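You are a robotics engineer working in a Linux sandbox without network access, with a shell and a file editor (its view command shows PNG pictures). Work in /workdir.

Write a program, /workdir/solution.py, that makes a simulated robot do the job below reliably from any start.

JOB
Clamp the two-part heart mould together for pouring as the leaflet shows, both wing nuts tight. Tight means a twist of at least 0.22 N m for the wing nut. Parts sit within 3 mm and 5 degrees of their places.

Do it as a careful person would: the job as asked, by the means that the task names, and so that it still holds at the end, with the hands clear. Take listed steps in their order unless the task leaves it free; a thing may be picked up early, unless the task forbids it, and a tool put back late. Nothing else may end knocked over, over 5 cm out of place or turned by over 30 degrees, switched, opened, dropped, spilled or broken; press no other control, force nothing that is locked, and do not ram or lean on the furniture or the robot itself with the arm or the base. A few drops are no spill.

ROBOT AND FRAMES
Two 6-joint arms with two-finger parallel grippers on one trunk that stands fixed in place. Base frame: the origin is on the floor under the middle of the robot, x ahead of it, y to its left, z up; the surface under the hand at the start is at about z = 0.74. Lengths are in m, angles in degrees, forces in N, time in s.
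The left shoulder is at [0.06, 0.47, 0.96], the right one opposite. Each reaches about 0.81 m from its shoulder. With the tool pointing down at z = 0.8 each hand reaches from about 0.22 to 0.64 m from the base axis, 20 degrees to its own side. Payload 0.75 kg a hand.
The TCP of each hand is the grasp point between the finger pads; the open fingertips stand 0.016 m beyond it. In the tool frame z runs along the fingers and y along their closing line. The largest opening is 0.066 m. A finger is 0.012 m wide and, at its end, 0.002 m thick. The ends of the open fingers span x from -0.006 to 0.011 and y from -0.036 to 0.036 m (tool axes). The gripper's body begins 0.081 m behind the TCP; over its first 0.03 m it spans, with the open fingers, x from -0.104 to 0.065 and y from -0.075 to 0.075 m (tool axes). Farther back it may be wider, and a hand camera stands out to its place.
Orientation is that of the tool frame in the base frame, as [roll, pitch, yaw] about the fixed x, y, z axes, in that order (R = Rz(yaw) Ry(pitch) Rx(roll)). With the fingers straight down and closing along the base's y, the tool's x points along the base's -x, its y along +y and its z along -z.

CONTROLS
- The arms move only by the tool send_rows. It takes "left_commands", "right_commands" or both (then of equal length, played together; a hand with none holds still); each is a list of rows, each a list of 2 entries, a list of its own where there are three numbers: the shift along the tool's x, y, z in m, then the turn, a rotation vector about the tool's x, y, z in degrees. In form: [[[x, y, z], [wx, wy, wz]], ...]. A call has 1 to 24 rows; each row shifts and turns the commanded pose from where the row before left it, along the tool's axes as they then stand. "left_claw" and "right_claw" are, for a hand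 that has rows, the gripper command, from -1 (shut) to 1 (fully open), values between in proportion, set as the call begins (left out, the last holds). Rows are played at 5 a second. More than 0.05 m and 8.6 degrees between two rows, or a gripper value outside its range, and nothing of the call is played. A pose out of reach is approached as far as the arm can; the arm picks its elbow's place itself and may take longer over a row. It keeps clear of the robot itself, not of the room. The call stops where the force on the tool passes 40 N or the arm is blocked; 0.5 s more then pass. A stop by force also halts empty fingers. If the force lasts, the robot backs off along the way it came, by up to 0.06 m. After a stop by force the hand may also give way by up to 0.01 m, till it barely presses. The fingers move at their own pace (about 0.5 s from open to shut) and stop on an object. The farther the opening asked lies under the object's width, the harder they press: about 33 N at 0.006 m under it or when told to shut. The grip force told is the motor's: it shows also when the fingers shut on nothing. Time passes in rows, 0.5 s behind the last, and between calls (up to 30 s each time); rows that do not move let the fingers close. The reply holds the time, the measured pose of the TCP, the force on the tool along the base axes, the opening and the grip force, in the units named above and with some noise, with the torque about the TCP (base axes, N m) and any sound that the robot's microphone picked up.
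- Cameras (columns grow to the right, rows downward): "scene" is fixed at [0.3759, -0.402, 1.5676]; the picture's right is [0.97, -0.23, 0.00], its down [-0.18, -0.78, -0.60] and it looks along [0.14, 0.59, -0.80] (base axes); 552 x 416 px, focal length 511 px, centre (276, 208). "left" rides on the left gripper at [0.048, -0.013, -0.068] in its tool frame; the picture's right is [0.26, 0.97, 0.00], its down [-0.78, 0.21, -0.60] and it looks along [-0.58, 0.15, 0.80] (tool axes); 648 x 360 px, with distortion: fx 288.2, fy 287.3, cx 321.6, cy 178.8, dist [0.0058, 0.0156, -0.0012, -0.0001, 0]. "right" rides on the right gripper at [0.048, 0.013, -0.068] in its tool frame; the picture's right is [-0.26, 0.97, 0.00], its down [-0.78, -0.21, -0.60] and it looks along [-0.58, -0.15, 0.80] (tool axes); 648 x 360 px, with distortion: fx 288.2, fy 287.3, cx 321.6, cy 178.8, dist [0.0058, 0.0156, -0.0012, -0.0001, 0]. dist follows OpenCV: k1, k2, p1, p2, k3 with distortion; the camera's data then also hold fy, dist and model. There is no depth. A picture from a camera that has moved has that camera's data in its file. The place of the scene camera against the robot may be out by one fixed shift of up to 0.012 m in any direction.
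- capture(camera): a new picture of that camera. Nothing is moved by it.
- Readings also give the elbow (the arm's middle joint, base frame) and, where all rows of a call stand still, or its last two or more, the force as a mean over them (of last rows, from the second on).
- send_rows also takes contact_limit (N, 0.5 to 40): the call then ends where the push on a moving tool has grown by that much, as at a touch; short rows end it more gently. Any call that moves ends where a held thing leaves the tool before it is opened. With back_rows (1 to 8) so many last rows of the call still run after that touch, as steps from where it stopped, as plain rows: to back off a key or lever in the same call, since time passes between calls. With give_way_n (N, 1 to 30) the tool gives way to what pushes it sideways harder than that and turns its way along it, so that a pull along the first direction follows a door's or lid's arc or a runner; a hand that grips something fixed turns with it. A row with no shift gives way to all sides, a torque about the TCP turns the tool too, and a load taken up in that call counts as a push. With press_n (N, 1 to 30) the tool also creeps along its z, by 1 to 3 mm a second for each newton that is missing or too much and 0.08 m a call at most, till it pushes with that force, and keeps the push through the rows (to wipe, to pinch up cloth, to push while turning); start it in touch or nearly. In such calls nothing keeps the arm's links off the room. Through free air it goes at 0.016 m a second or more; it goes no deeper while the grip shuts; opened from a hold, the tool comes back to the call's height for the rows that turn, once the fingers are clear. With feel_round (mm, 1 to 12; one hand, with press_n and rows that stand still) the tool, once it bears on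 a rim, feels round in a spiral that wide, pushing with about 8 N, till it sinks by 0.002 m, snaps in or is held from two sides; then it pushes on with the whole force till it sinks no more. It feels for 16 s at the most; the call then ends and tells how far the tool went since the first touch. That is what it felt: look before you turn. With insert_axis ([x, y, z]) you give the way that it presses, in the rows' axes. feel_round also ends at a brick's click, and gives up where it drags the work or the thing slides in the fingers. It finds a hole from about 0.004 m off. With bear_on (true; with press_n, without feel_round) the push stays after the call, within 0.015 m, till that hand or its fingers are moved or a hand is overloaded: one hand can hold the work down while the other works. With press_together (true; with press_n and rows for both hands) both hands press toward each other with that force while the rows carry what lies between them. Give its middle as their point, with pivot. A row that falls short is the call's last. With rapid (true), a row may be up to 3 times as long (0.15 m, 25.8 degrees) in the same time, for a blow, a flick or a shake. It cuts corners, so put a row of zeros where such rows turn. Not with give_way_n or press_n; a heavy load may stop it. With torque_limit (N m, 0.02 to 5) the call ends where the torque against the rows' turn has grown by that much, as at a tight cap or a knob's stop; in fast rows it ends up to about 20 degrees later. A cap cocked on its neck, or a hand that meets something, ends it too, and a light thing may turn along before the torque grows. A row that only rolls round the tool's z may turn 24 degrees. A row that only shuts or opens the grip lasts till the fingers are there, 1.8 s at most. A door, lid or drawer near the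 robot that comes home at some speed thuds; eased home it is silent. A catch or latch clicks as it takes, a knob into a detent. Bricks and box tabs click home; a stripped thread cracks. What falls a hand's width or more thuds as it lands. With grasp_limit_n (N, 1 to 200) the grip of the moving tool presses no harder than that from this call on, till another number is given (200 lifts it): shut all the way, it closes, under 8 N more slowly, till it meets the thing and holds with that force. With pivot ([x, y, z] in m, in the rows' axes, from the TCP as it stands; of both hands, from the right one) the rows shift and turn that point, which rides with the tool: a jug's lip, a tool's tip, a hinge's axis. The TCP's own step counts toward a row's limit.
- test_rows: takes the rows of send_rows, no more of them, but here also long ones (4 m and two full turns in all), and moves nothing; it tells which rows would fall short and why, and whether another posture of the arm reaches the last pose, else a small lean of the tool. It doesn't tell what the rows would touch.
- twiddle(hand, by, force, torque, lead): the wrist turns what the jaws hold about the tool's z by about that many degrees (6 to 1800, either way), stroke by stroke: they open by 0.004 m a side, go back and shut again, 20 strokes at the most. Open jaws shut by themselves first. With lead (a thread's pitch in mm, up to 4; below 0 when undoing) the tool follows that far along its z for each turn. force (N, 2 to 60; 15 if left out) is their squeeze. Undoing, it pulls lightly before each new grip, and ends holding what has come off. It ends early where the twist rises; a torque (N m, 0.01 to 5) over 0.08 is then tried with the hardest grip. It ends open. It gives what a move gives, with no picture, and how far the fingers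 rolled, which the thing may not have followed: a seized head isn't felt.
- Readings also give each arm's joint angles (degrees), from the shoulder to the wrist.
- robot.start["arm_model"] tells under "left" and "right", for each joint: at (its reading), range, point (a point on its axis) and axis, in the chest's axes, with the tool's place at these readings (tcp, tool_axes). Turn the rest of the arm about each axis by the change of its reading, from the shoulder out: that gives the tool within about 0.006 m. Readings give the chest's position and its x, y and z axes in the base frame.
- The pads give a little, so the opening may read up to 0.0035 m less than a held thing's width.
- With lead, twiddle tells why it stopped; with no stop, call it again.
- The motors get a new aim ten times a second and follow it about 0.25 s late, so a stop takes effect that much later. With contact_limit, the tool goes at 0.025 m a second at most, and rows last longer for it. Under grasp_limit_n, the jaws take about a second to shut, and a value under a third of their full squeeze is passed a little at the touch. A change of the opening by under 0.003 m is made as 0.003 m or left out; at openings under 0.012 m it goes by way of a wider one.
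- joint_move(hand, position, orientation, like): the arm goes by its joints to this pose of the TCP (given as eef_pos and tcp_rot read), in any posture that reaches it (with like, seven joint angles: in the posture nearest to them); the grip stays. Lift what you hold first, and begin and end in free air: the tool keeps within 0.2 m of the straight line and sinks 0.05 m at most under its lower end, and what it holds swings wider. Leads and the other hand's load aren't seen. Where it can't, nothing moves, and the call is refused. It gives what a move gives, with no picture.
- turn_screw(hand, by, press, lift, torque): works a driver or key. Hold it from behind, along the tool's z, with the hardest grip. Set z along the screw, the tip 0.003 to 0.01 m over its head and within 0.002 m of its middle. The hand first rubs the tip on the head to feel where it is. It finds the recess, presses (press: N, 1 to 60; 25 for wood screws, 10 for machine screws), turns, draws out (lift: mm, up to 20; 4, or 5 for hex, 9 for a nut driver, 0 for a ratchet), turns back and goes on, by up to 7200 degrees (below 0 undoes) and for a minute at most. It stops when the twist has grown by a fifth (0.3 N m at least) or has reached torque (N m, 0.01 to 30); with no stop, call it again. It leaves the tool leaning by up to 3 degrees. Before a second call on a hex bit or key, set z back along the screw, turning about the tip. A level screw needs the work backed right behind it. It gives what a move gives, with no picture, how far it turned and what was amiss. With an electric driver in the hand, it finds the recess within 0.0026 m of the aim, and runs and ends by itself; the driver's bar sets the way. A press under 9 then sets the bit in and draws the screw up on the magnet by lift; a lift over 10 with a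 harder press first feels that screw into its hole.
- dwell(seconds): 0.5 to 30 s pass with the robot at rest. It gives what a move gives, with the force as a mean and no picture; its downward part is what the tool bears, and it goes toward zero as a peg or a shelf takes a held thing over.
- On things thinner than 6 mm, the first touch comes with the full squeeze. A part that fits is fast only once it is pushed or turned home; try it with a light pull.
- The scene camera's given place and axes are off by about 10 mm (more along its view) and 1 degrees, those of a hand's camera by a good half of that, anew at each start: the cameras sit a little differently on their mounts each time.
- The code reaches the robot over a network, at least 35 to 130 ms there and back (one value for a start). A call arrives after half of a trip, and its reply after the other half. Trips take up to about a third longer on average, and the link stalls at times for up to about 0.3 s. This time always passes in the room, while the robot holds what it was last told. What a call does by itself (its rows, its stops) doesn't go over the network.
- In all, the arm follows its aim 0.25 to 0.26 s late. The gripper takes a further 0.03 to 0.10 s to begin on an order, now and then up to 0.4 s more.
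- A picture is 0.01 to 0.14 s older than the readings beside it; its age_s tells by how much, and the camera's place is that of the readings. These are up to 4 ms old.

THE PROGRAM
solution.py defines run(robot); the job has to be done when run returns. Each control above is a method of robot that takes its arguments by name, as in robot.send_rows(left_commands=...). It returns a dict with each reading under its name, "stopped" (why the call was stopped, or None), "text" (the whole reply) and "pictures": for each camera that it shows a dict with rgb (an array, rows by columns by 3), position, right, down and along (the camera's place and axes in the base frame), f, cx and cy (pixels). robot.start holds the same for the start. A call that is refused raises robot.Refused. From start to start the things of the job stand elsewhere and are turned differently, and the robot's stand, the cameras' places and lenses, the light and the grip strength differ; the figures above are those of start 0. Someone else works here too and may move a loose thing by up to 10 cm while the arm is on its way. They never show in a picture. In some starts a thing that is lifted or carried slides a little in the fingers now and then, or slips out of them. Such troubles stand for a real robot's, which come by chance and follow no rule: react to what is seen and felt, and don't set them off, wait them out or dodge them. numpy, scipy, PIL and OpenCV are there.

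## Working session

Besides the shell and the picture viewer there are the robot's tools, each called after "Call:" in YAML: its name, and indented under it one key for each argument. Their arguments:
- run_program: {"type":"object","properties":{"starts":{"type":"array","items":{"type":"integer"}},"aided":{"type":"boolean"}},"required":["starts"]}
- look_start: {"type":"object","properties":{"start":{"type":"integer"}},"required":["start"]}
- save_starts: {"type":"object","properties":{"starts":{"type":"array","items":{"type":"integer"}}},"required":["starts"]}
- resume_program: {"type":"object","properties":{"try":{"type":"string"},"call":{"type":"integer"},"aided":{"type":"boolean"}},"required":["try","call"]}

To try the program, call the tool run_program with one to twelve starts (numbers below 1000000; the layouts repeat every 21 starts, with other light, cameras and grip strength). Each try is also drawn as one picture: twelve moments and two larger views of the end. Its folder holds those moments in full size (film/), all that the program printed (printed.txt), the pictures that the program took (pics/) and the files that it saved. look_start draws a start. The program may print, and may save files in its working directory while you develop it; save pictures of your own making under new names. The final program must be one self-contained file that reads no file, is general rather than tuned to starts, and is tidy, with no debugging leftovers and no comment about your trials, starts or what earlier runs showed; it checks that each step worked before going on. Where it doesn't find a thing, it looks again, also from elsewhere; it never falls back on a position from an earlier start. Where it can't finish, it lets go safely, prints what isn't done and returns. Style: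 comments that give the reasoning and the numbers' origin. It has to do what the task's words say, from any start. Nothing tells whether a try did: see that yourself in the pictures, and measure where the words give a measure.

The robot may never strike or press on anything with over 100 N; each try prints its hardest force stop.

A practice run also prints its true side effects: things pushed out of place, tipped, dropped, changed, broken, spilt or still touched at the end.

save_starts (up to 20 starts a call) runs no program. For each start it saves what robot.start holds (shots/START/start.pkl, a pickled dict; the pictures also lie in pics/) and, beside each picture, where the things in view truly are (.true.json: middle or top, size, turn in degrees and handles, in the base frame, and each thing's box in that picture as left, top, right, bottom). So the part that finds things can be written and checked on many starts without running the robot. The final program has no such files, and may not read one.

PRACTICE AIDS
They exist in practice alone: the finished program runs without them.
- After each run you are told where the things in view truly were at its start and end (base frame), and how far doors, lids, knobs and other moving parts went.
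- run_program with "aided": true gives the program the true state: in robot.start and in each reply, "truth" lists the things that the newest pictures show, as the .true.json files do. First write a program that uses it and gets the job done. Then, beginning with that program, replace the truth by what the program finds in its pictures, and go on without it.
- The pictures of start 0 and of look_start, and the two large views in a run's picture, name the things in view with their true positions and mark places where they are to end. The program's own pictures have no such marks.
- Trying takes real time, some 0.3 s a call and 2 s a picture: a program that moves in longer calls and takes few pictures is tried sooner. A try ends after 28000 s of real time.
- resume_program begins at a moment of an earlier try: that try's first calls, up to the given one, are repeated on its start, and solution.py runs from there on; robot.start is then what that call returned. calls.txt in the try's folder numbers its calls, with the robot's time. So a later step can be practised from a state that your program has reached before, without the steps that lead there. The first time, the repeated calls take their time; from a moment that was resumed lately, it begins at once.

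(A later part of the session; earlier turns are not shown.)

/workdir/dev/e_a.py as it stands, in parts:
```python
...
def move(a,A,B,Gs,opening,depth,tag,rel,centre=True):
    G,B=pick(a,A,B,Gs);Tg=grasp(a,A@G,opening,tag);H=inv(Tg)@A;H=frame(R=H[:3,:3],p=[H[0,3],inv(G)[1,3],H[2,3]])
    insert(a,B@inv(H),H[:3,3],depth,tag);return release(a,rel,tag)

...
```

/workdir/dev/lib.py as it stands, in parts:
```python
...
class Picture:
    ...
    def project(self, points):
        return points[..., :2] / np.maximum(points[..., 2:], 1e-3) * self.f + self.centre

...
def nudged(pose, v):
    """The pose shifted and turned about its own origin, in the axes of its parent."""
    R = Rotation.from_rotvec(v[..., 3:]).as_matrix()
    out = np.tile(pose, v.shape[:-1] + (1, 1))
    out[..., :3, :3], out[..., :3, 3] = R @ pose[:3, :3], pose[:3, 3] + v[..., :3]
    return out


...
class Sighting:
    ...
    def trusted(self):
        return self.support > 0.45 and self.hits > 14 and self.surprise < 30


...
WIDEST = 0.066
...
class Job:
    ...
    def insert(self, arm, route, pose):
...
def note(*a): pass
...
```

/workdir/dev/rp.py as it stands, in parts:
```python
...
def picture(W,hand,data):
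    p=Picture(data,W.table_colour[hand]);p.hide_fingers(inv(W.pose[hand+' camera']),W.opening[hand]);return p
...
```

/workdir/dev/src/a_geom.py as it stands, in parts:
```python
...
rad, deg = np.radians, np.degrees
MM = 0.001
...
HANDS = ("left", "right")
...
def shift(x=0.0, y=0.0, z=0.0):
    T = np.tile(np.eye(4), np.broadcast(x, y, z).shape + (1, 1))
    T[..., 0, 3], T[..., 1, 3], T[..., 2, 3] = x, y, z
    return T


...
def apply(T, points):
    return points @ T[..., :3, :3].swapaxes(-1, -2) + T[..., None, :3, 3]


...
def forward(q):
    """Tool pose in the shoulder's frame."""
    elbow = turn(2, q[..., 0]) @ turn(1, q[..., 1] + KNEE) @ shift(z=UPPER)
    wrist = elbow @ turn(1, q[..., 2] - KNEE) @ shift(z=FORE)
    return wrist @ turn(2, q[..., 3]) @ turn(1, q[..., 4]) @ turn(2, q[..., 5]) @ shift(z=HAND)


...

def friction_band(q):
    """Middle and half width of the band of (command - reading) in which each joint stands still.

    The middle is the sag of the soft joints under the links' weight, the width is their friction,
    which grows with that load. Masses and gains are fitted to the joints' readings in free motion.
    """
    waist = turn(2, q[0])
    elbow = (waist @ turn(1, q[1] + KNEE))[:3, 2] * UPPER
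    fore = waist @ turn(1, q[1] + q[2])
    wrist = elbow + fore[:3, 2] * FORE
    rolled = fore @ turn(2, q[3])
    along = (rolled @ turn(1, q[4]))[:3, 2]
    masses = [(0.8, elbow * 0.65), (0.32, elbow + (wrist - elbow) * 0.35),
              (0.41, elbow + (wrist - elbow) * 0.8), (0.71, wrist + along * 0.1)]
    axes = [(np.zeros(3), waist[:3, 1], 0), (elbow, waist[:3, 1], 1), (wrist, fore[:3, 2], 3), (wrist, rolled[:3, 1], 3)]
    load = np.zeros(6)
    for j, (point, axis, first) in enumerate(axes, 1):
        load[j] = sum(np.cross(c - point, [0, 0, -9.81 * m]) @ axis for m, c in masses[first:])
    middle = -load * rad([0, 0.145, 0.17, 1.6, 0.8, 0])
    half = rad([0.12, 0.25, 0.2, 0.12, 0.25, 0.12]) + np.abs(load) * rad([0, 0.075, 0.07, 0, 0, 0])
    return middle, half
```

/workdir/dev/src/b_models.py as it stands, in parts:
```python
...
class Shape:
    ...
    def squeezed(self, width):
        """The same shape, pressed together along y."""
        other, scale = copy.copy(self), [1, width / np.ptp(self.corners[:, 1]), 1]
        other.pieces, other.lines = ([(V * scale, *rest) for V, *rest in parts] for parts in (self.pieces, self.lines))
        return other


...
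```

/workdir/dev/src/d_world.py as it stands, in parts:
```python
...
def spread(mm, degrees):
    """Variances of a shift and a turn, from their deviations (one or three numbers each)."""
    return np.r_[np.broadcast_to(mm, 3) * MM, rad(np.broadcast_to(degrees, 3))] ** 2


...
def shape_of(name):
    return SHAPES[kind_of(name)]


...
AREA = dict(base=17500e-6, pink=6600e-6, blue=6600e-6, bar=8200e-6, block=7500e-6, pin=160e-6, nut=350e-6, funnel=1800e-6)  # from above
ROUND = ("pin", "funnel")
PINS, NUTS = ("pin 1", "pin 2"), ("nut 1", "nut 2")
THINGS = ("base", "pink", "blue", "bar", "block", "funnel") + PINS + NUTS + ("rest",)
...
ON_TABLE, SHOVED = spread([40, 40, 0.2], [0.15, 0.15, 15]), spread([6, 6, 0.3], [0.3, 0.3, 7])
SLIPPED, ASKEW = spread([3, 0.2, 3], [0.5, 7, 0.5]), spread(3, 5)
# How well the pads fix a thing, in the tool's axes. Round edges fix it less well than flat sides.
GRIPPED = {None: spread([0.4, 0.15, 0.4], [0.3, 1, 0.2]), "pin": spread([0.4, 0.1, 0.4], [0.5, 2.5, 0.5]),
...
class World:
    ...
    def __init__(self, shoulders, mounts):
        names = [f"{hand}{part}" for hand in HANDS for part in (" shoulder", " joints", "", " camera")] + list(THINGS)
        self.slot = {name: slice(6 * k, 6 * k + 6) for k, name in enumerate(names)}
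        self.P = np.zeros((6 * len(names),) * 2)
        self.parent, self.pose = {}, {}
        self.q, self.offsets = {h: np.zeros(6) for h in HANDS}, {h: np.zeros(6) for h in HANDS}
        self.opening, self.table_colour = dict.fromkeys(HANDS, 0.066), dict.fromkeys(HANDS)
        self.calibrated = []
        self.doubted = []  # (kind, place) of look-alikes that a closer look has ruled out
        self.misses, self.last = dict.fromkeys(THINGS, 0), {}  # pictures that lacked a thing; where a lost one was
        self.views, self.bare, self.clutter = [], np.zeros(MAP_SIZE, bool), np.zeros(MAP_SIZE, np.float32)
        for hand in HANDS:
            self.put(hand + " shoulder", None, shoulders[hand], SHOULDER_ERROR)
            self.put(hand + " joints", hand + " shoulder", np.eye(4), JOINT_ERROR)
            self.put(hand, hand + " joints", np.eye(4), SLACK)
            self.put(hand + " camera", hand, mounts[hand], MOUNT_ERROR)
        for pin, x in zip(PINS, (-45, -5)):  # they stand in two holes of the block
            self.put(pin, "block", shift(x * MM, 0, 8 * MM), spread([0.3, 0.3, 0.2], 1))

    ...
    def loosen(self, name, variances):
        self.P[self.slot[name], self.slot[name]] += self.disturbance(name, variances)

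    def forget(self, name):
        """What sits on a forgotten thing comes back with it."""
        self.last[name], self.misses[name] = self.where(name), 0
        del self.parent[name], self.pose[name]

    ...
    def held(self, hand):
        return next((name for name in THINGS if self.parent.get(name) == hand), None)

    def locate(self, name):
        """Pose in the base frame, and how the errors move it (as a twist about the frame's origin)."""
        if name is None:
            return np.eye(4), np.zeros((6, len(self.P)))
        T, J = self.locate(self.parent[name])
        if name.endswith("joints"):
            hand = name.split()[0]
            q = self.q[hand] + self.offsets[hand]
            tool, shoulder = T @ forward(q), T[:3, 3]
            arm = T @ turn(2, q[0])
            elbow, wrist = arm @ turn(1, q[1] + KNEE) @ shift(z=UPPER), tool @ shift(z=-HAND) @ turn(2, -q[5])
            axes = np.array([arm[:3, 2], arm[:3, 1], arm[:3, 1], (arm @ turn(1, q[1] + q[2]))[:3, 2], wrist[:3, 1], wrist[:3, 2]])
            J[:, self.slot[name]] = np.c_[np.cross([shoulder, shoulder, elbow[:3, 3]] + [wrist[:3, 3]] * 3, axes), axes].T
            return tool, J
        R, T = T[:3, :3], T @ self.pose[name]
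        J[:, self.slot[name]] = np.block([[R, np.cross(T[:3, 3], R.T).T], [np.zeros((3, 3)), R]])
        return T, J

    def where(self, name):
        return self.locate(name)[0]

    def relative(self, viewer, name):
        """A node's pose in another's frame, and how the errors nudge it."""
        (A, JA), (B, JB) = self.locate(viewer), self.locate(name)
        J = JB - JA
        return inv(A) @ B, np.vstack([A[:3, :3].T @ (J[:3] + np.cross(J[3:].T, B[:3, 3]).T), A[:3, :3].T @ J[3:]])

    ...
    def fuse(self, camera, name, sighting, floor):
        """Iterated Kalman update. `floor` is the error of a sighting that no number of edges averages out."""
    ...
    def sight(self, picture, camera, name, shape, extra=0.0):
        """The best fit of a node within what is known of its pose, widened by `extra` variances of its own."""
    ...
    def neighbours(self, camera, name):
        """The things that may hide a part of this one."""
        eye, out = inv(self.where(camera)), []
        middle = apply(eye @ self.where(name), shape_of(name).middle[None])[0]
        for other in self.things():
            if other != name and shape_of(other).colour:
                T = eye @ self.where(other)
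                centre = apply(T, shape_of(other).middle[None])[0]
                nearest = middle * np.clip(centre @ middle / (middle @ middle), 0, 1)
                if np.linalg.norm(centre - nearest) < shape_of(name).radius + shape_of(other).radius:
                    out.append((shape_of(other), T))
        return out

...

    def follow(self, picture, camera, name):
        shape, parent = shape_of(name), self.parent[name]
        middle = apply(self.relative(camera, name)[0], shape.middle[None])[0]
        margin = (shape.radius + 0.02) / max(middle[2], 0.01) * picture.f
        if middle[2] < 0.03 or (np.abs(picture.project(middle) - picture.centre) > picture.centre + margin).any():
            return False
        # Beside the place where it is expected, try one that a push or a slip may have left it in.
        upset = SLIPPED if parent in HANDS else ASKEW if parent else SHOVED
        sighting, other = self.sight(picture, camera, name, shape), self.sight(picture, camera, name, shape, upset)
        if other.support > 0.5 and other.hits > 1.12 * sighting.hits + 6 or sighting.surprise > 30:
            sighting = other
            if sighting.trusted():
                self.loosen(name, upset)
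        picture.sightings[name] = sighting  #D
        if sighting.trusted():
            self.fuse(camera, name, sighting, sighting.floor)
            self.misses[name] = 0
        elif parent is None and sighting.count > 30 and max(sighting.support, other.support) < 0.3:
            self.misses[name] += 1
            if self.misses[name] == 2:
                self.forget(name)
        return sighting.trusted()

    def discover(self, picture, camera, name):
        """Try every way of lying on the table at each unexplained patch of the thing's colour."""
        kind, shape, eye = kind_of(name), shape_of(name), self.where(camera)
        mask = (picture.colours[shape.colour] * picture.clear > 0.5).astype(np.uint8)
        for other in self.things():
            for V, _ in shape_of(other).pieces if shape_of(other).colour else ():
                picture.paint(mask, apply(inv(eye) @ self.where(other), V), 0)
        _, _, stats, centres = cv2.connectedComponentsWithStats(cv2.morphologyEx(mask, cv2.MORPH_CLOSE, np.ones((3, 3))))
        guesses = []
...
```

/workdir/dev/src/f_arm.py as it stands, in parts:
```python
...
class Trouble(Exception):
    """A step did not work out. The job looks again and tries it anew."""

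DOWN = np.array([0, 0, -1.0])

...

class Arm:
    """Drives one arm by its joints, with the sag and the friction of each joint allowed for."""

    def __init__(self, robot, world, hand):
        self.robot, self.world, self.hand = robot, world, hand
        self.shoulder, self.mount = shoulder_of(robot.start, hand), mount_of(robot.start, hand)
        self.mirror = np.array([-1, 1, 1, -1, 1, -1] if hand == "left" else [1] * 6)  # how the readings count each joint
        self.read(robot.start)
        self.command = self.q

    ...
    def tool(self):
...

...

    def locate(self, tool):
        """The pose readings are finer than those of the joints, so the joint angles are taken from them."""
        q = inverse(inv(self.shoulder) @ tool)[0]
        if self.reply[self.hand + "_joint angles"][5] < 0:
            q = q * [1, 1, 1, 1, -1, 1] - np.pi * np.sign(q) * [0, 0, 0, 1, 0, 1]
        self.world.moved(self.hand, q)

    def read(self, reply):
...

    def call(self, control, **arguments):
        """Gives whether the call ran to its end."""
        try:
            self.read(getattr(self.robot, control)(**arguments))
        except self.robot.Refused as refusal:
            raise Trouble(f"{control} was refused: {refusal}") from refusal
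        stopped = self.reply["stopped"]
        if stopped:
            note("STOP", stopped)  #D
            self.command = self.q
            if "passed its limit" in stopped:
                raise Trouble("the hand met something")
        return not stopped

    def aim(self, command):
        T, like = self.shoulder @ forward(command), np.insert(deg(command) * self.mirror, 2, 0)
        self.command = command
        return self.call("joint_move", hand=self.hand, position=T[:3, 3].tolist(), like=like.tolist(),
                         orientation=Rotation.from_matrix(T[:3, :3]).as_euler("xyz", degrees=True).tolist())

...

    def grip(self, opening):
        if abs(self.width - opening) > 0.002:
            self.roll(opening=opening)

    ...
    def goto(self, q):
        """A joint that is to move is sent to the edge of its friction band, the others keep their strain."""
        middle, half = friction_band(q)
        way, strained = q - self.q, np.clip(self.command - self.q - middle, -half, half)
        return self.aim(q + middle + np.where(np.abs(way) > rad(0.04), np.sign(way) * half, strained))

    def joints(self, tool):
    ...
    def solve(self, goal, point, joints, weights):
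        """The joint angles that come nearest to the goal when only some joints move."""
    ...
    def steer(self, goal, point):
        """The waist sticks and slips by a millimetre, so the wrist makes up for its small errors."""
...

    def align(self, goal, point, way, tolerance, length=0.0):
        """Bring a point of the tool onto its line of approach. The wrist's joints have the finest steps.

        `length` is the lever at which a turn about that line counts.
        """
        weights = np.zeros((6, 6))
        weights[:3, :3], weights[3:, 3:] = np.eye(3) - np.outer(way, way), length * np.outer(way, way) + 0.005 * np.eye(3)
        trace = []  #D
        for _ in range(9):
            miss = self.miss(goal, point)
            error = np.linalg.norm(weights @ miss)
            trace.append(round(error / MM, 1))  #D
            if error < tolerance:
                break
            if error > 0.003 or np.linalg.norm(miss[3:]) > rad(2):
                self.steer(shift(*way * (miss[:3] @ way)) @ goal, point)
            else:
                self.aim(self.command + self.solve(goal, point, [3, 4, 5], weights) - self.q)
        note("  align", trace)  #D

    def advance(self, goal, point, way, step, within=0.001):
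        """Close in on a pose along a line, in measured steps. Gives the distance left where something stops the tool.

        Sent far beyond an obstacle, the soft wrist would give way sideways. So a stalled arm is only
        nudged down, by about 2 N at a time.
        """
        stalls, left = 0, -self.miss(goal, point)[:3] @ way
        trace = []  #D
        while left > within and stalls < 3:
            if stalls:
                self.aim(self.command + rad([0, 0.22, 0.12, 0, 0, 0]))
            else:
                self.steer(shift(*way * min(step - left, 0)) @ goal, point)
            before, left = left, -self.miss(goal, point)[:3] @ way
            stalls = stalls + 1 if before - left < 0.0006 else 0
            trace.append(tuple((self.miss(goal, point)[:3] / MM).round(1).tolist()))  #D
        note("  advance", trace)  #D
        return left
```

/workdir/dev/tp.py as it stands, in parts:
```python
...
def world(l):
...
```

```bash
cd /workdir/dev; cat e_a7.py; grep -n "def station" -A8 e_*.py | head -30; for r in 026 028; do ls ../runs/${r}_start6; cat ../runs/${r}_start6/out.txt | cut -c1-420 | head -40; done
```

```text
WATCH=['nut','base','clamp bar'];START=6
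def station(a,S,lean,wing):
    az=np.arctan2(*(S-SH[a.h])[1::-1]);best=None
    for y in range(0,360,2):
        R=Rz(az)@Ry(-rad(lean))@Rz(rad(y))@np.diag([-1.,1,-1]);T=frame(S-R[:,2]*.010,R);q=a.joints(T)
        c=abs(R[:2,1]@[np.cos(rad(wing)),np.sin(rad(wing))])+10*(not -2.9<q[5]<-2.9+np.pi)
        if best is None or c<best[0]: best=c,T
    return best[1]
def mid(a,q):
    c=q+a.edges(q).mean(0)+rad([0,.12,.1,0,0,0]);rows=a.rows([c,c]);a.cmd=c;a.call('send_rows',**{a.h+'_commands':[r for r,_ in rows]})
def run(robot):
    try:
        s,A,O=setup(robot);a=A['right'];B=O['base'];a.cmd=a.q.copy();a.jump(a.q+[0,-.03,0,0,0,0])
        T=station(a,apply(B,np.array([-.078,0,.076])),17,-28);say(deg(a.joints(T)),reach('right',T));travel(a,up(T,.02),claw=.052/.033-1);lower(a,T,step=.005);mid(a,a.joints(T));st(a,'at',T)
        back=min(223,170-deg(a.q[5]))
        if back<223: roll(a,back,claw=.024,pre=3);roll(a,-223,claw=.052,pre=3)
        for i in range(16):
            q6=a.q[5];r=roll(a,223,claw=.024,pre=3,torque_limit=.15);st(a,f'{i} turned {deg(a.q[5]-q6):.1f}',T)
            if i%2 or r['stopped']: shot(a,'t')
            if r['stopped'] and 'left the tool' not in r['stopped']: break
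            if r['stopped']: a.cmd=a.q.copy();q=a.joints(T);q[5]=a.q[5];mid(a,q)
            roll(a,-223,claw=.052,pre=3)
        for i in range(2): a.call('dwell',seconds=1);st(a,f'dwell {deg(a.q[5]):.1f}',T)
    finally: save()
e_a7.py:2:def station(a,S,lean,wing):
e_a7.py-3-    az=np.arctan2(*(S-SH[a.h])[1::-1]);best=None
e_a7.py-4-    for y in range(0,360,2):
e_a7.py-5-        R=Rz(az)@Ry(-rad(lean))@Rz(rad(y))@np.diag([-1.,1,-1]);T=frame(S-R[:,2]*.010,R);q=a.joints(T)
e_a7.py-6-        c=abs(R[:2,1]@[np.cos(rad(wing)),np.sin(rad(wing))])+10*(not -2.9<q[5]<-2.9+np.pi)
e_a7.py-7-        if best is None or c<best[0]: best=c,T
e_a7.py-8-    return best[1]
e_a7.py-9-def mid(a,q):
e_a7.py-10-    c=q+a.edges(q).mean(0)+rad([0,.12,.1,0,0,0]);rows=a.rows([c,c]);a.cmd=c;a.call('send_rows',**{a.h+'_commands':[r for r,_ in rows]})
calls.txt
film
film.png
log.pkl
out.txt
pics
printed.txt
solution.py
0.03 473.0 [ 0.03  0.29 -2.76] [-0.2  -2.68  0.12  0.27 -0.41 -0.24]
0.02 473.8 [ 0.66  0.26 -0.96] [-0.14 -2.65  0.38  0.22 -0.6  -0.11]
0.015 474.6 [0.67 0.44 0.84] [-0.14 -2.5   0.41  0.22 -0.68  0.11]
0.012 475.4 [0.89 0.93 2.92] [-0.18 -2.33  0.44  0.31 -0.67 -0.17]
0.009 476.3 [ 0.2  -0.3  -4.56] [-0.15 -0.53 -0.77  0.26  0.31 -0.21]
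0.006 477.1 [1.02 1.3  2.82] [-0.15 -2.2  -0.79  0.18  0.21 -0.16]
0.003 477.9 [ 0.32  0.49 -0.47] [-0.17 -0.39 -0.29  0.21 -0.1  -0.12]
0 478.7 [ 0.12  0.08 -2.05] [-0.14 -0.59 -0.16  0.13 -0.24  0.14]
0 shut 480.5 [ 0.02 -0.12 -1.75] [-0.02 -1.29 -0.71  0.01  0.08  0.02]
0 fwd 484.1 [-0.59 -0.31 -2.03] [-0.04 -1.31 -0.68 -0.03 -0.09  0.69] None
0 back 488.7 [-0.09 -0.51 -0.65] [-0.02 -1.2  -0.64  0.05 -0.17 -0.09]
1 shut 489.7 [ 0.02 -0.01  0.15] [-0.02 -1.23 -0.45  0.01 -0.23  0.03]
1 fwd 493.3 [ 0.82 -1.22 -2.85] [ 0.06 -1.28 -0.92  0.14  0.19  0.33] None
1 back 497.9 [ 1.02 -0.52 -1.75] [ 0.07 -1.29 -0.71  0.03  0.16 -0.41]
2 shut 498.9 [ 0.22 -0.62 -3.94] [ 0.06 -1.28 -1.15 -0.12  0.5   0.1 ]
2 fwd 502.5 [ 0.81 -1.22 -2.94] [ 0.1  -1.33 -0.83  0.01  0.13  0.3 ] None
2 back 507.1 [ 1.13 -0.22  0.14] [ 0.05 -1.16 -0.63  0.06  0.07 -0.21]
  pic 25 t [('clamp bas', [0.408, -0.009, 0.774], -117.0, 0), ('clamp bar', [0.408, -0.008, 0.794], -117.0, 0), ('wing nut', [0.444, 0.06, 0.814], 153.0, 0), ('wing nut', [0.372, -0.078, 0.81], 114.0, 0), ('clamp bar', [0.584, 0.039, 0.746], -60.0, 0)]
3 shut 508.2 [ 0.8  -0.4   2.15] [ 0.04 -1.22 -0.1   0.05 -0.6  -0.11]
3 fwd 511.8 [ 2.5  -2.52 -2.05] [ 0.25 -1.2  -0.91  0.14  0.11  0.32] None
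3 back 516.4 [ 0.31 -0.51  0.06] [ 0.04 -1.12 -0.7  -0.05 -0.09  0.2 ]
4 shut 517.4 [ 0.62 -0.11  0.25] [ 0.05 -1.2  -0.52 -0.06 -0.09  0.21]
4 fwd 521.0 [ 1.39 -2.21  0.15] [ 0.12 -1.21 -0.45  0.25 -0.55  0.32] None
4 back 525.6 [ 1.13 -0.43 -2.46] [ 0.07 -1.21 -1.03  0.06  0.52 -0.21]
5 shut 526.6 [ 0.63 -1.13 -4.25] [ 0.06 -1.2  -1.36  0.09  0.64 -0.25]
5 fwd 530.7 [ 2.99 -2.7   0.55] [ 0.3  -1.21 -0.39  0.1  -0.45  0.71] None
5 back 535.3 [ 0.02  0.18 -0.26] [-0.06 -1.19 -0.63  0.11 -0.01 -0.34]
  pic 38 t [('clamp bas', [0.408, -0.009, 0.774], -117.0, 0), ('clamp bar', [0.408, -0.008, 0.794], -117.0, 0), ('wing nut', [0.444, 0.06, 0.812], -30.0, 0), ('wing nut', [0.372, -0.078, 0.81], 114.0, 0), ('clamp bar', [0.584, 0.039, 0.746], -60.0, 0)]
6 shut 536.4 [-0.28  0.59 -0.15] [-0.05 -1.24 -0.52 -0.06 -0.06  0.21]
6 fwd 540.5 [ 1.92 -1.42 -0.96] [ 0.17 -1.11 -0.92  0.06  0.21  0.23] None
6 back 545.6 [1.43 0.08 1.22] [ 0.03 -1.18 -0.41  0.15 -0.05 -0.55]
7 shut 546.5 [ 1.22 -0.31  2.23] [ 0.05 -1.03 -0.5   0.12 -0.18 -0.11]
7 fwd 550.7 [ 2.5  -1.3   2.24] [ 0.19 -1.27  0.01  0.12 -0.62  0.27] None
7 back 555.4 [ 0.72 -0.41  0.35] [ 0.08 -1.   -0.9  -0.09  0.15 -0.39]
8 shut 556.4 [ 0.84 -0.94 -3.87] [ 0.04 -1.14 -1.43  0.15  0.76 -0.16]
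8 fwd 560.0 [ 4.8  -3.21  0.92] [ 0.39 -1.13 -0.53  0.32 -0.15  0.52] None
8 back 564.6 [1.64 0.39 3.02] [ 0.08 -0.93 -0.59 -0.03  0.1  -0.04]
  pic 51 t [('clamp bas', [0.408, -0.009, 0.774], -117.0, 0), ('clamp bar', [0.408, -0.008, 0.794], -117.0, 0), ('wing nut', [0.444, 0.06, 0.81], 150.0, 0), ('wing nut', [0.372, -0.078, 0.81], 113.0, 0), ('clamp bar', [0.584, 0.039, 0.746], -60.0, 0)]
calls.txt
film
film.png
log.pkl
out.txt
pics
printed.txt
solution.py
   lower [(0.4, -1.1, 36.4), (0.3, 0.9, 29.7), (-0.7, 1.2, 23.4), (0.1, 0.5, 17.4), (0.1, -0.2, 13.1), (0.2, -0.5, 6.8), (0.0, 0.3, 1.2), (-0.8, 1.3, -2.7)]
[-48.92  49.4   58.36   3.16  70.06  -8.18] 0.558828810996713
0 [ 0.15 -0.75  4.56] [(-0.06, 0.8, 22.0), (-0.01, 0.6, 22.0), (-0.09, 0.6, 22.0), (-0.07, 0.7, 22.0), (-0.01, 0.6, 22.0), (0.08, 1.1, 22.0), (0.11, 1.1, 22.0), (-0.02, 359.7, 22.0), (-0.04, 360.3, 22.0)]
  pic 25 t [('clamp bas', [0.377, 0.012, 0.774], -95.0, 0), ('clamp bar', [0.376, 0.013, 0.794], -95.0, 0), ('wing nut', [0.384, 0.09, 0.809], 88.0, 0), ('wing nut', [0.37, -0.066, 0.81], 136.0, 0), ('clamp bar', [0.584, 0.039, 0.746], -60.0, 0)]
1 [-1.37 -0.05 -3.44] [(-0.01, 0.1, 22.0), (-0.01, 0.1, 22.0), (-0.03, 0.5, 22.0), (-0.03, 0.2, 22.0), (-0.01, 0.3, 22.0), (0.18, 1.0, 22.0), (0.06, 1.3, 22.0), (0.01, 360.0, 22.0), (0.03, 360.3, 22.0)]
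  pic 39 t [('clamp bas', [0.377, 0.012, 0.774], -95.0, 0), ('clamp bar', [0.376, 0.013, 0.794], -95.0, 0), ('wing nut', [0.384, 0.09, 0.809], 88.0, 0), ('wing nut', [0.37, -0.066, 0.81], 136.0, 0), ('clamp bar', [0.584, 0.039, 0.746], -60.0, 0)]
2 [ 0.35 -1.27  4.68] [(-0.09, 0.4, 22.0), (-0.03, 0.3, 22.0), (-0.02, 0.3, 22.0), (-0.06, 0.2, 22.0), (-0.0, 0.2, 22.0), (0.13, 0.9, 22.0), (0.1, 1.4, 22.0), (-0.02, 359.9, 22.0), (0.02, 360.3, 22.0)]
  pic 53 t [('clamp bas', [0.377, 0.012, 0.774], -95.0, 0), ('clamp bar', [0.376, 0.013, 0.794], -95.0, 0), ('wing nut', [0.384, 0.09, 0.809], 88.0, 0), ('wing nut', [0.37, -0.066, 0.81], 136.0, 0), ('clamp bar', [0.584, 0.039, 0.746], -60.0, 0)]
3 [-0.23 -1.45  3.86] [(0.0, -0.0, 22.0), (-0.02, 0.3, 22.0), (-0.02, 0.4, 22.0), (-0.03, 0.3, 22.0), (0.01, 0.3, 22.0), (0.08, 1.4, 22.0), (0.05, 1.5, 22.0), (-0.02, 359.6, 22.0), (0.01, 360.1, 22.0)]
  pic 67 t [('clamp bas', [0.377, 0.012, 0.774], -95.0, 0), ('clamp bar', [0.376, 0.013, 0.794], -95.0, 0), ('wing nut', [0.384, 0.09, 0.809], 88.0, 0), ('wing nut', [0.37, -0.066, 0.81], 136.0, 0), ('clamp bar', [0.584, 0.039, 0.746], -60.0, 0)]
4 [-2.8   1.69 -9.27] [(-0.0, 0.4, 22.0), (-0.06, 0.5, 22.0), (-0.04, 0.3, 22.0), (-0.01, 0.3, 22.0), (-0.01, 0.1, 22.0), (0.09, 0.9, 22.0), (0.12, 1.1, 22.0), (0.01, 359.8, 22.0), (0.02, 360.5, 22.0)]
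  pic 81 t [('clamp bas', [0.377, 0.012, 0.774], -95.0, 0), ('clamp bar', [0.377, 0.013, 0.794], -95.0, 0), ('wing nut', [0.384, 0.09, 0.809], 97.0, 0), ('wing nut', [0.369, -0.065, 0.81], 157.0, 0), ('clamp bar', [0.584, 0.039, 0.746], -60.0, 0)]
5 [-0.24 -1.05  4.86] [(-0.07, 0.3, 22.0), (0.02, 0.3, 22.0), (0.0, 0.1, 22.0), (-0.03, 0.1, 22.0), (-0.0, 0.2, 22.0), (0.14, 0.9, 22.0), (0.14, 1.0, 22.0), (-0.04, 360.1, 22.0), (-0.01, 360.4, 22.0)]
  pic 95 t [('clamp bas', [0.377, 0.012, 0.774], -95.0, 0), ('clamp bar', [0.377, 0.013, 0.794], -95.0, 0), ('wing nut', [0.384, 0.09, 0.809], 97.0, 0), ('wing nut', [0.369, -0.065, 0.81], 157.0, 0), ('clamp bar', [0.584, 0.039, 0.746], -60.0, 0)]
  pic 99 off [('clamp bas', [0.377, 0.012, 0.774], -95.0, 0), ('clamp bar', [0.377, 0.013, 0.794], -95.0, 0), ('wing nut', [0.384, 0.09, 0.809], 97.0, 0), ('wing nut', [0.369, -0.065, 0.81], 157.0, 0), ('clamp bar', [0.584, 0.039, 0.746], -60.0, 0)]
   lower [(1.4, 0.1, 33.3), (1.3, 1.0, 27.8), (0.6, 0.7, 22.9), (0.7, 1.4, 17.6), (0.3, 1.3, 12.5), (0.2, 1.2, 6.7), (0.6, 1.7, 2.3), (0.9, 1.5, -1.1)]
[  53.53   39.97   75.92   -1.52   63.06 -103.05] 0.513032786476654
0 [ 1.78 -2.65 -2.26] [(-0.02, 0.3, 22.3), (-0.0, 0.6, 22.3), (-0.08, 0.5, 22.3), (-0.05, 0.6, 22.3), (-0.09, 0.8, 22.3), (-0.02, 0.4, 22.3), (-0.05, 0.3, 22.0), (0.02, 0.1, 22.0), (-0.05, 0.4, 22.3)]
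  pic 124 t [('clamp bas', [0.377, 0.012, 0.774], -95.0, 0), ('clamp bar', [0.376, 0.013, 0.794], -95.0, 0), ('wing nut', [0.384, 0.09, 0.809], 97.0, 0), ('wing nut', [0.369, -0.065, 0.809], -21.0, 0), ('clamp bar', [0.584, 0.039, 0.746], -60.0, 0)]
1 [ 2.09 -2.16 -1.28] [(-0.03, 0.1, 22.0), (-0.04, 0.3, 22.0), (-0.02, 0.5, 22.0), (-0.05, 0.6, 22.0), (-0.1, 0.8, 22.3), (0.01, 0.5, 22.3), (-0.12, 0.8, 22.3), (-0.04, 0.4, 22.3), (-0.02, 0.6, 22.3)]
  pic 138 t [('clamp bas', [0.377, 0.012, 0.774], -95.0, 0), ('clamp bar', [0.376, 0.013, 0.794], -95.0, 0), ('wing nut', [0.384, 0.09, 0.809], 97.0, 0), ('wing nut', [0.369, -0.065, 0.808], 156.0, 0), ('clamp bar', [0.584, 0.039, 0.746], -60.0, 0)]
    3 [ 1.4  -0.97 -0.99]
  pic 147 hard [('clamp bas', [0.377, 0.012, 0.774], -95.0, 0), ('clamp bar', [0.376, 0.013, 0.794], -95.0, 0), ('wing nut', [0.384, 0.09, 0.809], 97.0, 0), ('wing nut', [0.369, -0.065, 0.808], 86.0, 0), ('clamp bar', [0.584, 0.039, 0.746], -60.0, 0)]
    4 [ 1.6  -1.07 -0.79]
  pic 149 hard [('clamp bas', [0.377, 0.012, 0.774], -95.0, 0), ('clamp bar', [0.376, 0.013, 0.794], -95.0, 0), ('wing nut', [0.384, 0.09, 0.809], 97.0, 0), ('wing nut', [0.369, -0.065, 0.808], 69.0, 0), ('clamp bar', [0.584, 0.039, 0.746], -60.0, 0)]
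2 [ 1.6  -1.07 -0.79] [(0.03, 0.5, 22.6), (-0.06, 0.2, 21.5), (-0.18, 1.2, 22.3), (-0.33, 2.6, 23.2), (-0.6, 4.1, 24.1)]
  pic 150 t [('clamp bas', [0.377, 0.012, 0.774], -95.0, 0), ('clamp bar', [0.376, 0.013, 0.794], -95.0, 0), ('wing nut', [0.384, 0.09, 0.809], 97.0, 0), ('wing nut', [0.369, -0.065, 0.808], 69.0, 0), ('clamp bar', [0.584, 0.039, 0.746], -60.0, 0)]
  pic 153 off [('clamp bas', [0.376, 0.012, 0.774], -95.0, 0), ('clamp bar', [0.376, 0.013, 0.794], -95.0, 0), ('wing nut', [0.384, 0.09, 0.809], 97.0, 0), ('wing nut', [0.369, -0.065, 0.808], 69.0, 0), ('clamp bar', [0.584, 0.039, 0.746], -60.0, 0)]
```

```bash
cd /workdir/dev
python3 - <<'E'
def sub(p,a,b,n=1):
    s=open(p).read();assert a in s,(p,a);open(p,'w').write(s.replace(a,b,n))
p='src/a_geom.py'
sub(p,'def friction_band(q):','def friction_band(q, payload):')
sub(p,"(0.71, wrist + along * 0.1)]","(0.71, wrist + along * 0.1), (payload, wrist + along * 0.22)]")
p='src/d_world.py'
sub(p,'''ROUND = ("pin", "funnel")
''','''ROUND, SOFT = ("pin", "funnel"), ("pink", "blue")
''')
sub(p,'''SLIPPED, ASKEW = spread([3, 0.2, 3], [0.5, 7, 0.5]), spread(3, 5)
''','''SLIPPED, ASKEW, SCREWED = spread([3, 0.2, 3], [0.5, 7, 0.5]), spread(3, 5), spread([0, 0, 0.35], [0, 0, 6])
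''')
sub(p,'''        self.calibrated = []
''','''        self.calibrated = []
        self.watched = None  # the thing being worked on, which is likelier than the others to have moved
''')
sub(p,'''    def locate(self, name):
''','''    def shape(self, name):
        """The silicone halves give in a grip, down to 0.4 mm more than the opening reads."""
        if name in SOFT and self.parent[name] in HANDS:
            return shape_of(name).squeezed(np.clip(self.opening[self.parent[name]] + 0.4 * MM, 0.053, 0.056))
        return shape_of(name)

    def locate(self, name):
''')
sub(p,"out.append((shape_of(other), T))","out.append((self.shape(other), T))")
s=open(p).read();a=s.index('    def follow(');b=s.index('    def discover(')
s=s[:a]+'''    def follow(self, picture, camera, name):
        shape, parent, watched = self.shape(name), self.parent[name], name == self.watched
        middle = apply(self.relative(camera, name)[0], shape.middle[None])[0]
        margin = (shape.radius + 0.02) / max(middle[2], 0.01) * picture.f
        if middle[2] < 0.03 or (np.abs(picture.project(middle) - picture.centre) > picture.centre + margin).any():
            return False
        sighting = other = self.sight(picture, camera, name, shape)
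        if sighting.support < (0.9 if watched else 0.6) or sighting.surprise > 30:
            # Beside the place where it is expected, try one that a push or a slip may have left it in.
            upset = SLIPPED if parent in HANDS else ASKEW if parent else SHOVED
            other = self.sight(picture, camera, name, shape, upset)
            better = other.hits > (1.12 if watched else 1.4) * sighting.hits + 6 or sighting.surprise > 30
            if better and other.trusted() and (watched or other.support > 0.75 and other.in_view > 0.5):
                sighting = other
                self.loosen(name, upset)
                note("  upset", name)  #D
        picture.sightings[name] = sighting  #D
        if sighting.trusted():
            if watched or sighting.support > 0.6:
                self.fuse(camera, name, sighting, sighting.floor)
            self.misses[name] = 0
        elif parent is None and sighting.count > 30 and sighting.in_view > 0.35 and max(sighting.support, other.support) < 0.3:
            self.misses[name] += 1
            if self.misses[name] == 2:
                self.forget(name)
        return sighting.trusted()

'''+s[b:];open(p,'w').write(s)

p='src/f_arm.py'
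sub(p,'''    def locate(self, tool):
''','''    def band(self, q):
        return friction_band(q, 0.2 * (self.world.held(self.hand) in SOFT))

    def locate(self, tool):
''')
sub(p,'''        middle, half = friction_band(q)
        way, strained = q - self.q, np.clip(self.command - self.q - middle, -half, half)
        return self.aim(q + middle + np.where(np.abs(way) > rad(0.04), np.sign(way) * half, strained))
''','''        middle, half = self.band(q)
        way, strained = q - self.q, np.clip(self.command - self.q - middle, -half, half)
        return self.aim(q + middle + np.where(np.abs(way) > rad(0.04), np.sign(way) * half, strained))
''')
s=open(p).read();a=s.index('    def aim(');b=s.index('    def grip(')
s=s[:a]+'''    def aim(self, command, parts=2):
        """A long move that the robot refuses may still be possible in parts."""
        T, like = self.shoulder @ forward(command), np.insert(deg(command) * self.mirror, 2, 0)
        before, self.command = self.command, command
        try:
            return self.call("joint_move", hand=self.hand, position=T[:3, 3].tolist(), like=like.tolist(),
                             orientation=Rotation.from_matrix(T[:3, :3]).as_euler("xyz", degrees=True).tolist())
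        except Refusal:
            self.command = before
            if parts == 0:
                raise
            self.aim((before + command) / 2, parts - 1)
            return self.aim(command, parts - 1)

    def roll(self, angle, opening, pace=23, **limits):
        """Set the fingers, then turn the last joint alone by so many degrees, `pace` of them in a row."""
        count = min(int(np.ceil(abs(angle) / pace)), 21)
        rows = [[[0, 0, 0], [0, 0, 0]]] * 3 + [[[0, 0, 0], [0, 0, angle / max(count, 1)]]] * count
        self.command = self.command + rad([0, 0, 0, 0, 0, angle])
        claw = float(np.clip(2 * opening / WIDEST - 1, -1, 1))
        return self.call("send_rows", **{self.hand + "_commands": rows, self.hand + "_claw": claw}, **limits)

'''+s[b:]
s=s.replace("self.roll(opening=opening)","self.roll(0, opening)")
s=s.replace('''DOWN = np.array''','''class Refusal(Trouble):
    """The robot would not make a move."""


DOWN = np.array''',1)
s=s.replace('''            raise Trouble(f"{control} was refused: {refusal}") from refusal''','''            note("REFUSED", refusal, deg(self.q), arguments)  #D
            raise Refusal(f"{control} was refused: {refusal}") from refusal''')
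a=s.index('    def align(')
s=s[:a]+'''    def align(self, goal, point, way, tolerance, length=0.0):
        """Bring a point of the tool onto its line of approach. The wrist's joints have the finest steps."""
        weights = across(way, length)
        trace = []  #D
        for _ in range(6):
            miss = self.miss(goal, point)
            error = np.linalg.norm(weights @ miss)
            trace.append(round(error / MM, 1))  #D
            if error < tolerance:
                break
            if error > 0.003 or np.linalg.norm(miss[3:]) > rad(2):
                self.steer(shift(*way * (miss[:3] @ way)) @ goal, point)
            else:
                self.aim(self.command + self.solve(goal, point, [3, 4, 5], weights) - self.q)
        note("  align", trace)  #D

    def advance(self, goal, point, way, step, within=0.001, nudges=1):
        """Close in on a pose along a line, in measured steps. Gives the distance left where something stops the tool.

        Sent far beyond an obstacle, the soft wrist would give way sideways. So a stalled arm is only
        nudged down, by about 2 N.
        """
        stalls, left = 0, -self.miss(goal, point)[:3] @ way
        trace = []  #D
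        while left > within and stalls <= nudges:
            if stalls:
                self.aim(self.command + rad([0, 0.22, 0.12, 0, 0, 0]))
            else:
                self.steer(shift(*way * min(step - left, 0)) @ goal, point)
            before, left = left, -self.miss(goal, point)[:3] @ way
            stalls = stalls + 1 if before - left < 0.0006 else 0
            trace.append(tuple((self.miss(goal, point)[:3] / MM).round(1).tolist()))  #D
        note("  advance", trace)  #D
        return left

    def settle(self, goal, point, length, within):
        """Lower a part into its seat. Where it comes down on a rim, the wrist drags it to and fro until it drops in."""
        left = self.advance(goal, point, DOWN, 0.003, nudges=0)
        for k in range(1, 14):
            if left < within:
                break
            # Steps by the golden angle cross the middle each time, and cover a disc of 1.8 mm radius evenly.
            aside = 0.0005 * np.sqrt(k) * np.array([np.cos(2.4 * k), np.sin(2.4 * k), 0])
            spin = 0.0006 * np.sin(1.5 * k) / length if length else 0
            q = self.solve(nudged(goal @ shift(*point), np.r_[aside, 0, 0, spin]) @ shift(*-point), point, [3, 4, 5], across(DOWN, length))
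            middle, half = self.band(q)
            wrist = q + middle + np.sign(q - self.q) * (half + rad([0, 0, 0, 0.2, 0.12, 0]))  # with the drag of the rim
            self.aim(np.r_[self.command[:3] + rad([0, 0.03, 0]), wrist[3:]])
            before, left = left, self.miss(goal, point)[2]
            note("  feel", aside[:2] / MM, self.miss(goal, point)[:3] / MM)  #D
            if before - left > 0.001:
                left = self.advance(goal, point, DOWN, 0.003, nudges=0)
        return left
'''
s=s.replace('''class Arm:
''','''def across(way, length):
    """Weights for the errors that count on a line of approach. A turn about it counts at a lever of `length`."""
    weights = np.zeros((6, 6))
    weights[:3, :3], weights[3:, 3:] = np.eye(3) - np.outer(way, way), length * np.outer(way, way) + 0.005 * np.eye(3)
    return weights


class Arm:
''',1)
open(p,'w').write(s)
E
grep -n "friction_band" *.py src/*.py | grep -v "^lib" | head; grep -rn "left the tool\|torque" ../runs/02[2-5]_start6/out.txt | cut -c1-300 | head -12
```

```text
e_b.py:3:    q,d=inverse(inv(SH[h])@T);m,hw=friction_band(q);c=q+m;F=SH[h]@forward(c);c=deg(c)
fr9.py:15:        m,hw=friction_band(q)
lg.py:12:        T=tool_reading(r,h);q=deg(inverse(inv(SH[h])@T)[0]);m,hw=friction_band(rad(q))
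src/a_geom.py:108:def friction_band(q, payload):
src/f_arm.py:62:        return friction_band(q, 0.2 * (self.world.held(self.hand) in SOFT))
../runs/025_start6/out.txt:8:3 turned 222.8 t 504.9 miss [  2.48  -3.1   -0.34 -23.74 -31.96 131.1 ] w 0.0238 gf 0.1 F [-9.1, -13.9, -0.2] M [0.13, -0.16, 0.02] stopped in row 13 (right hand): the held thing left the tool; the commanded pose is now the measured one ['stopped in row 13 (right hand): 
```

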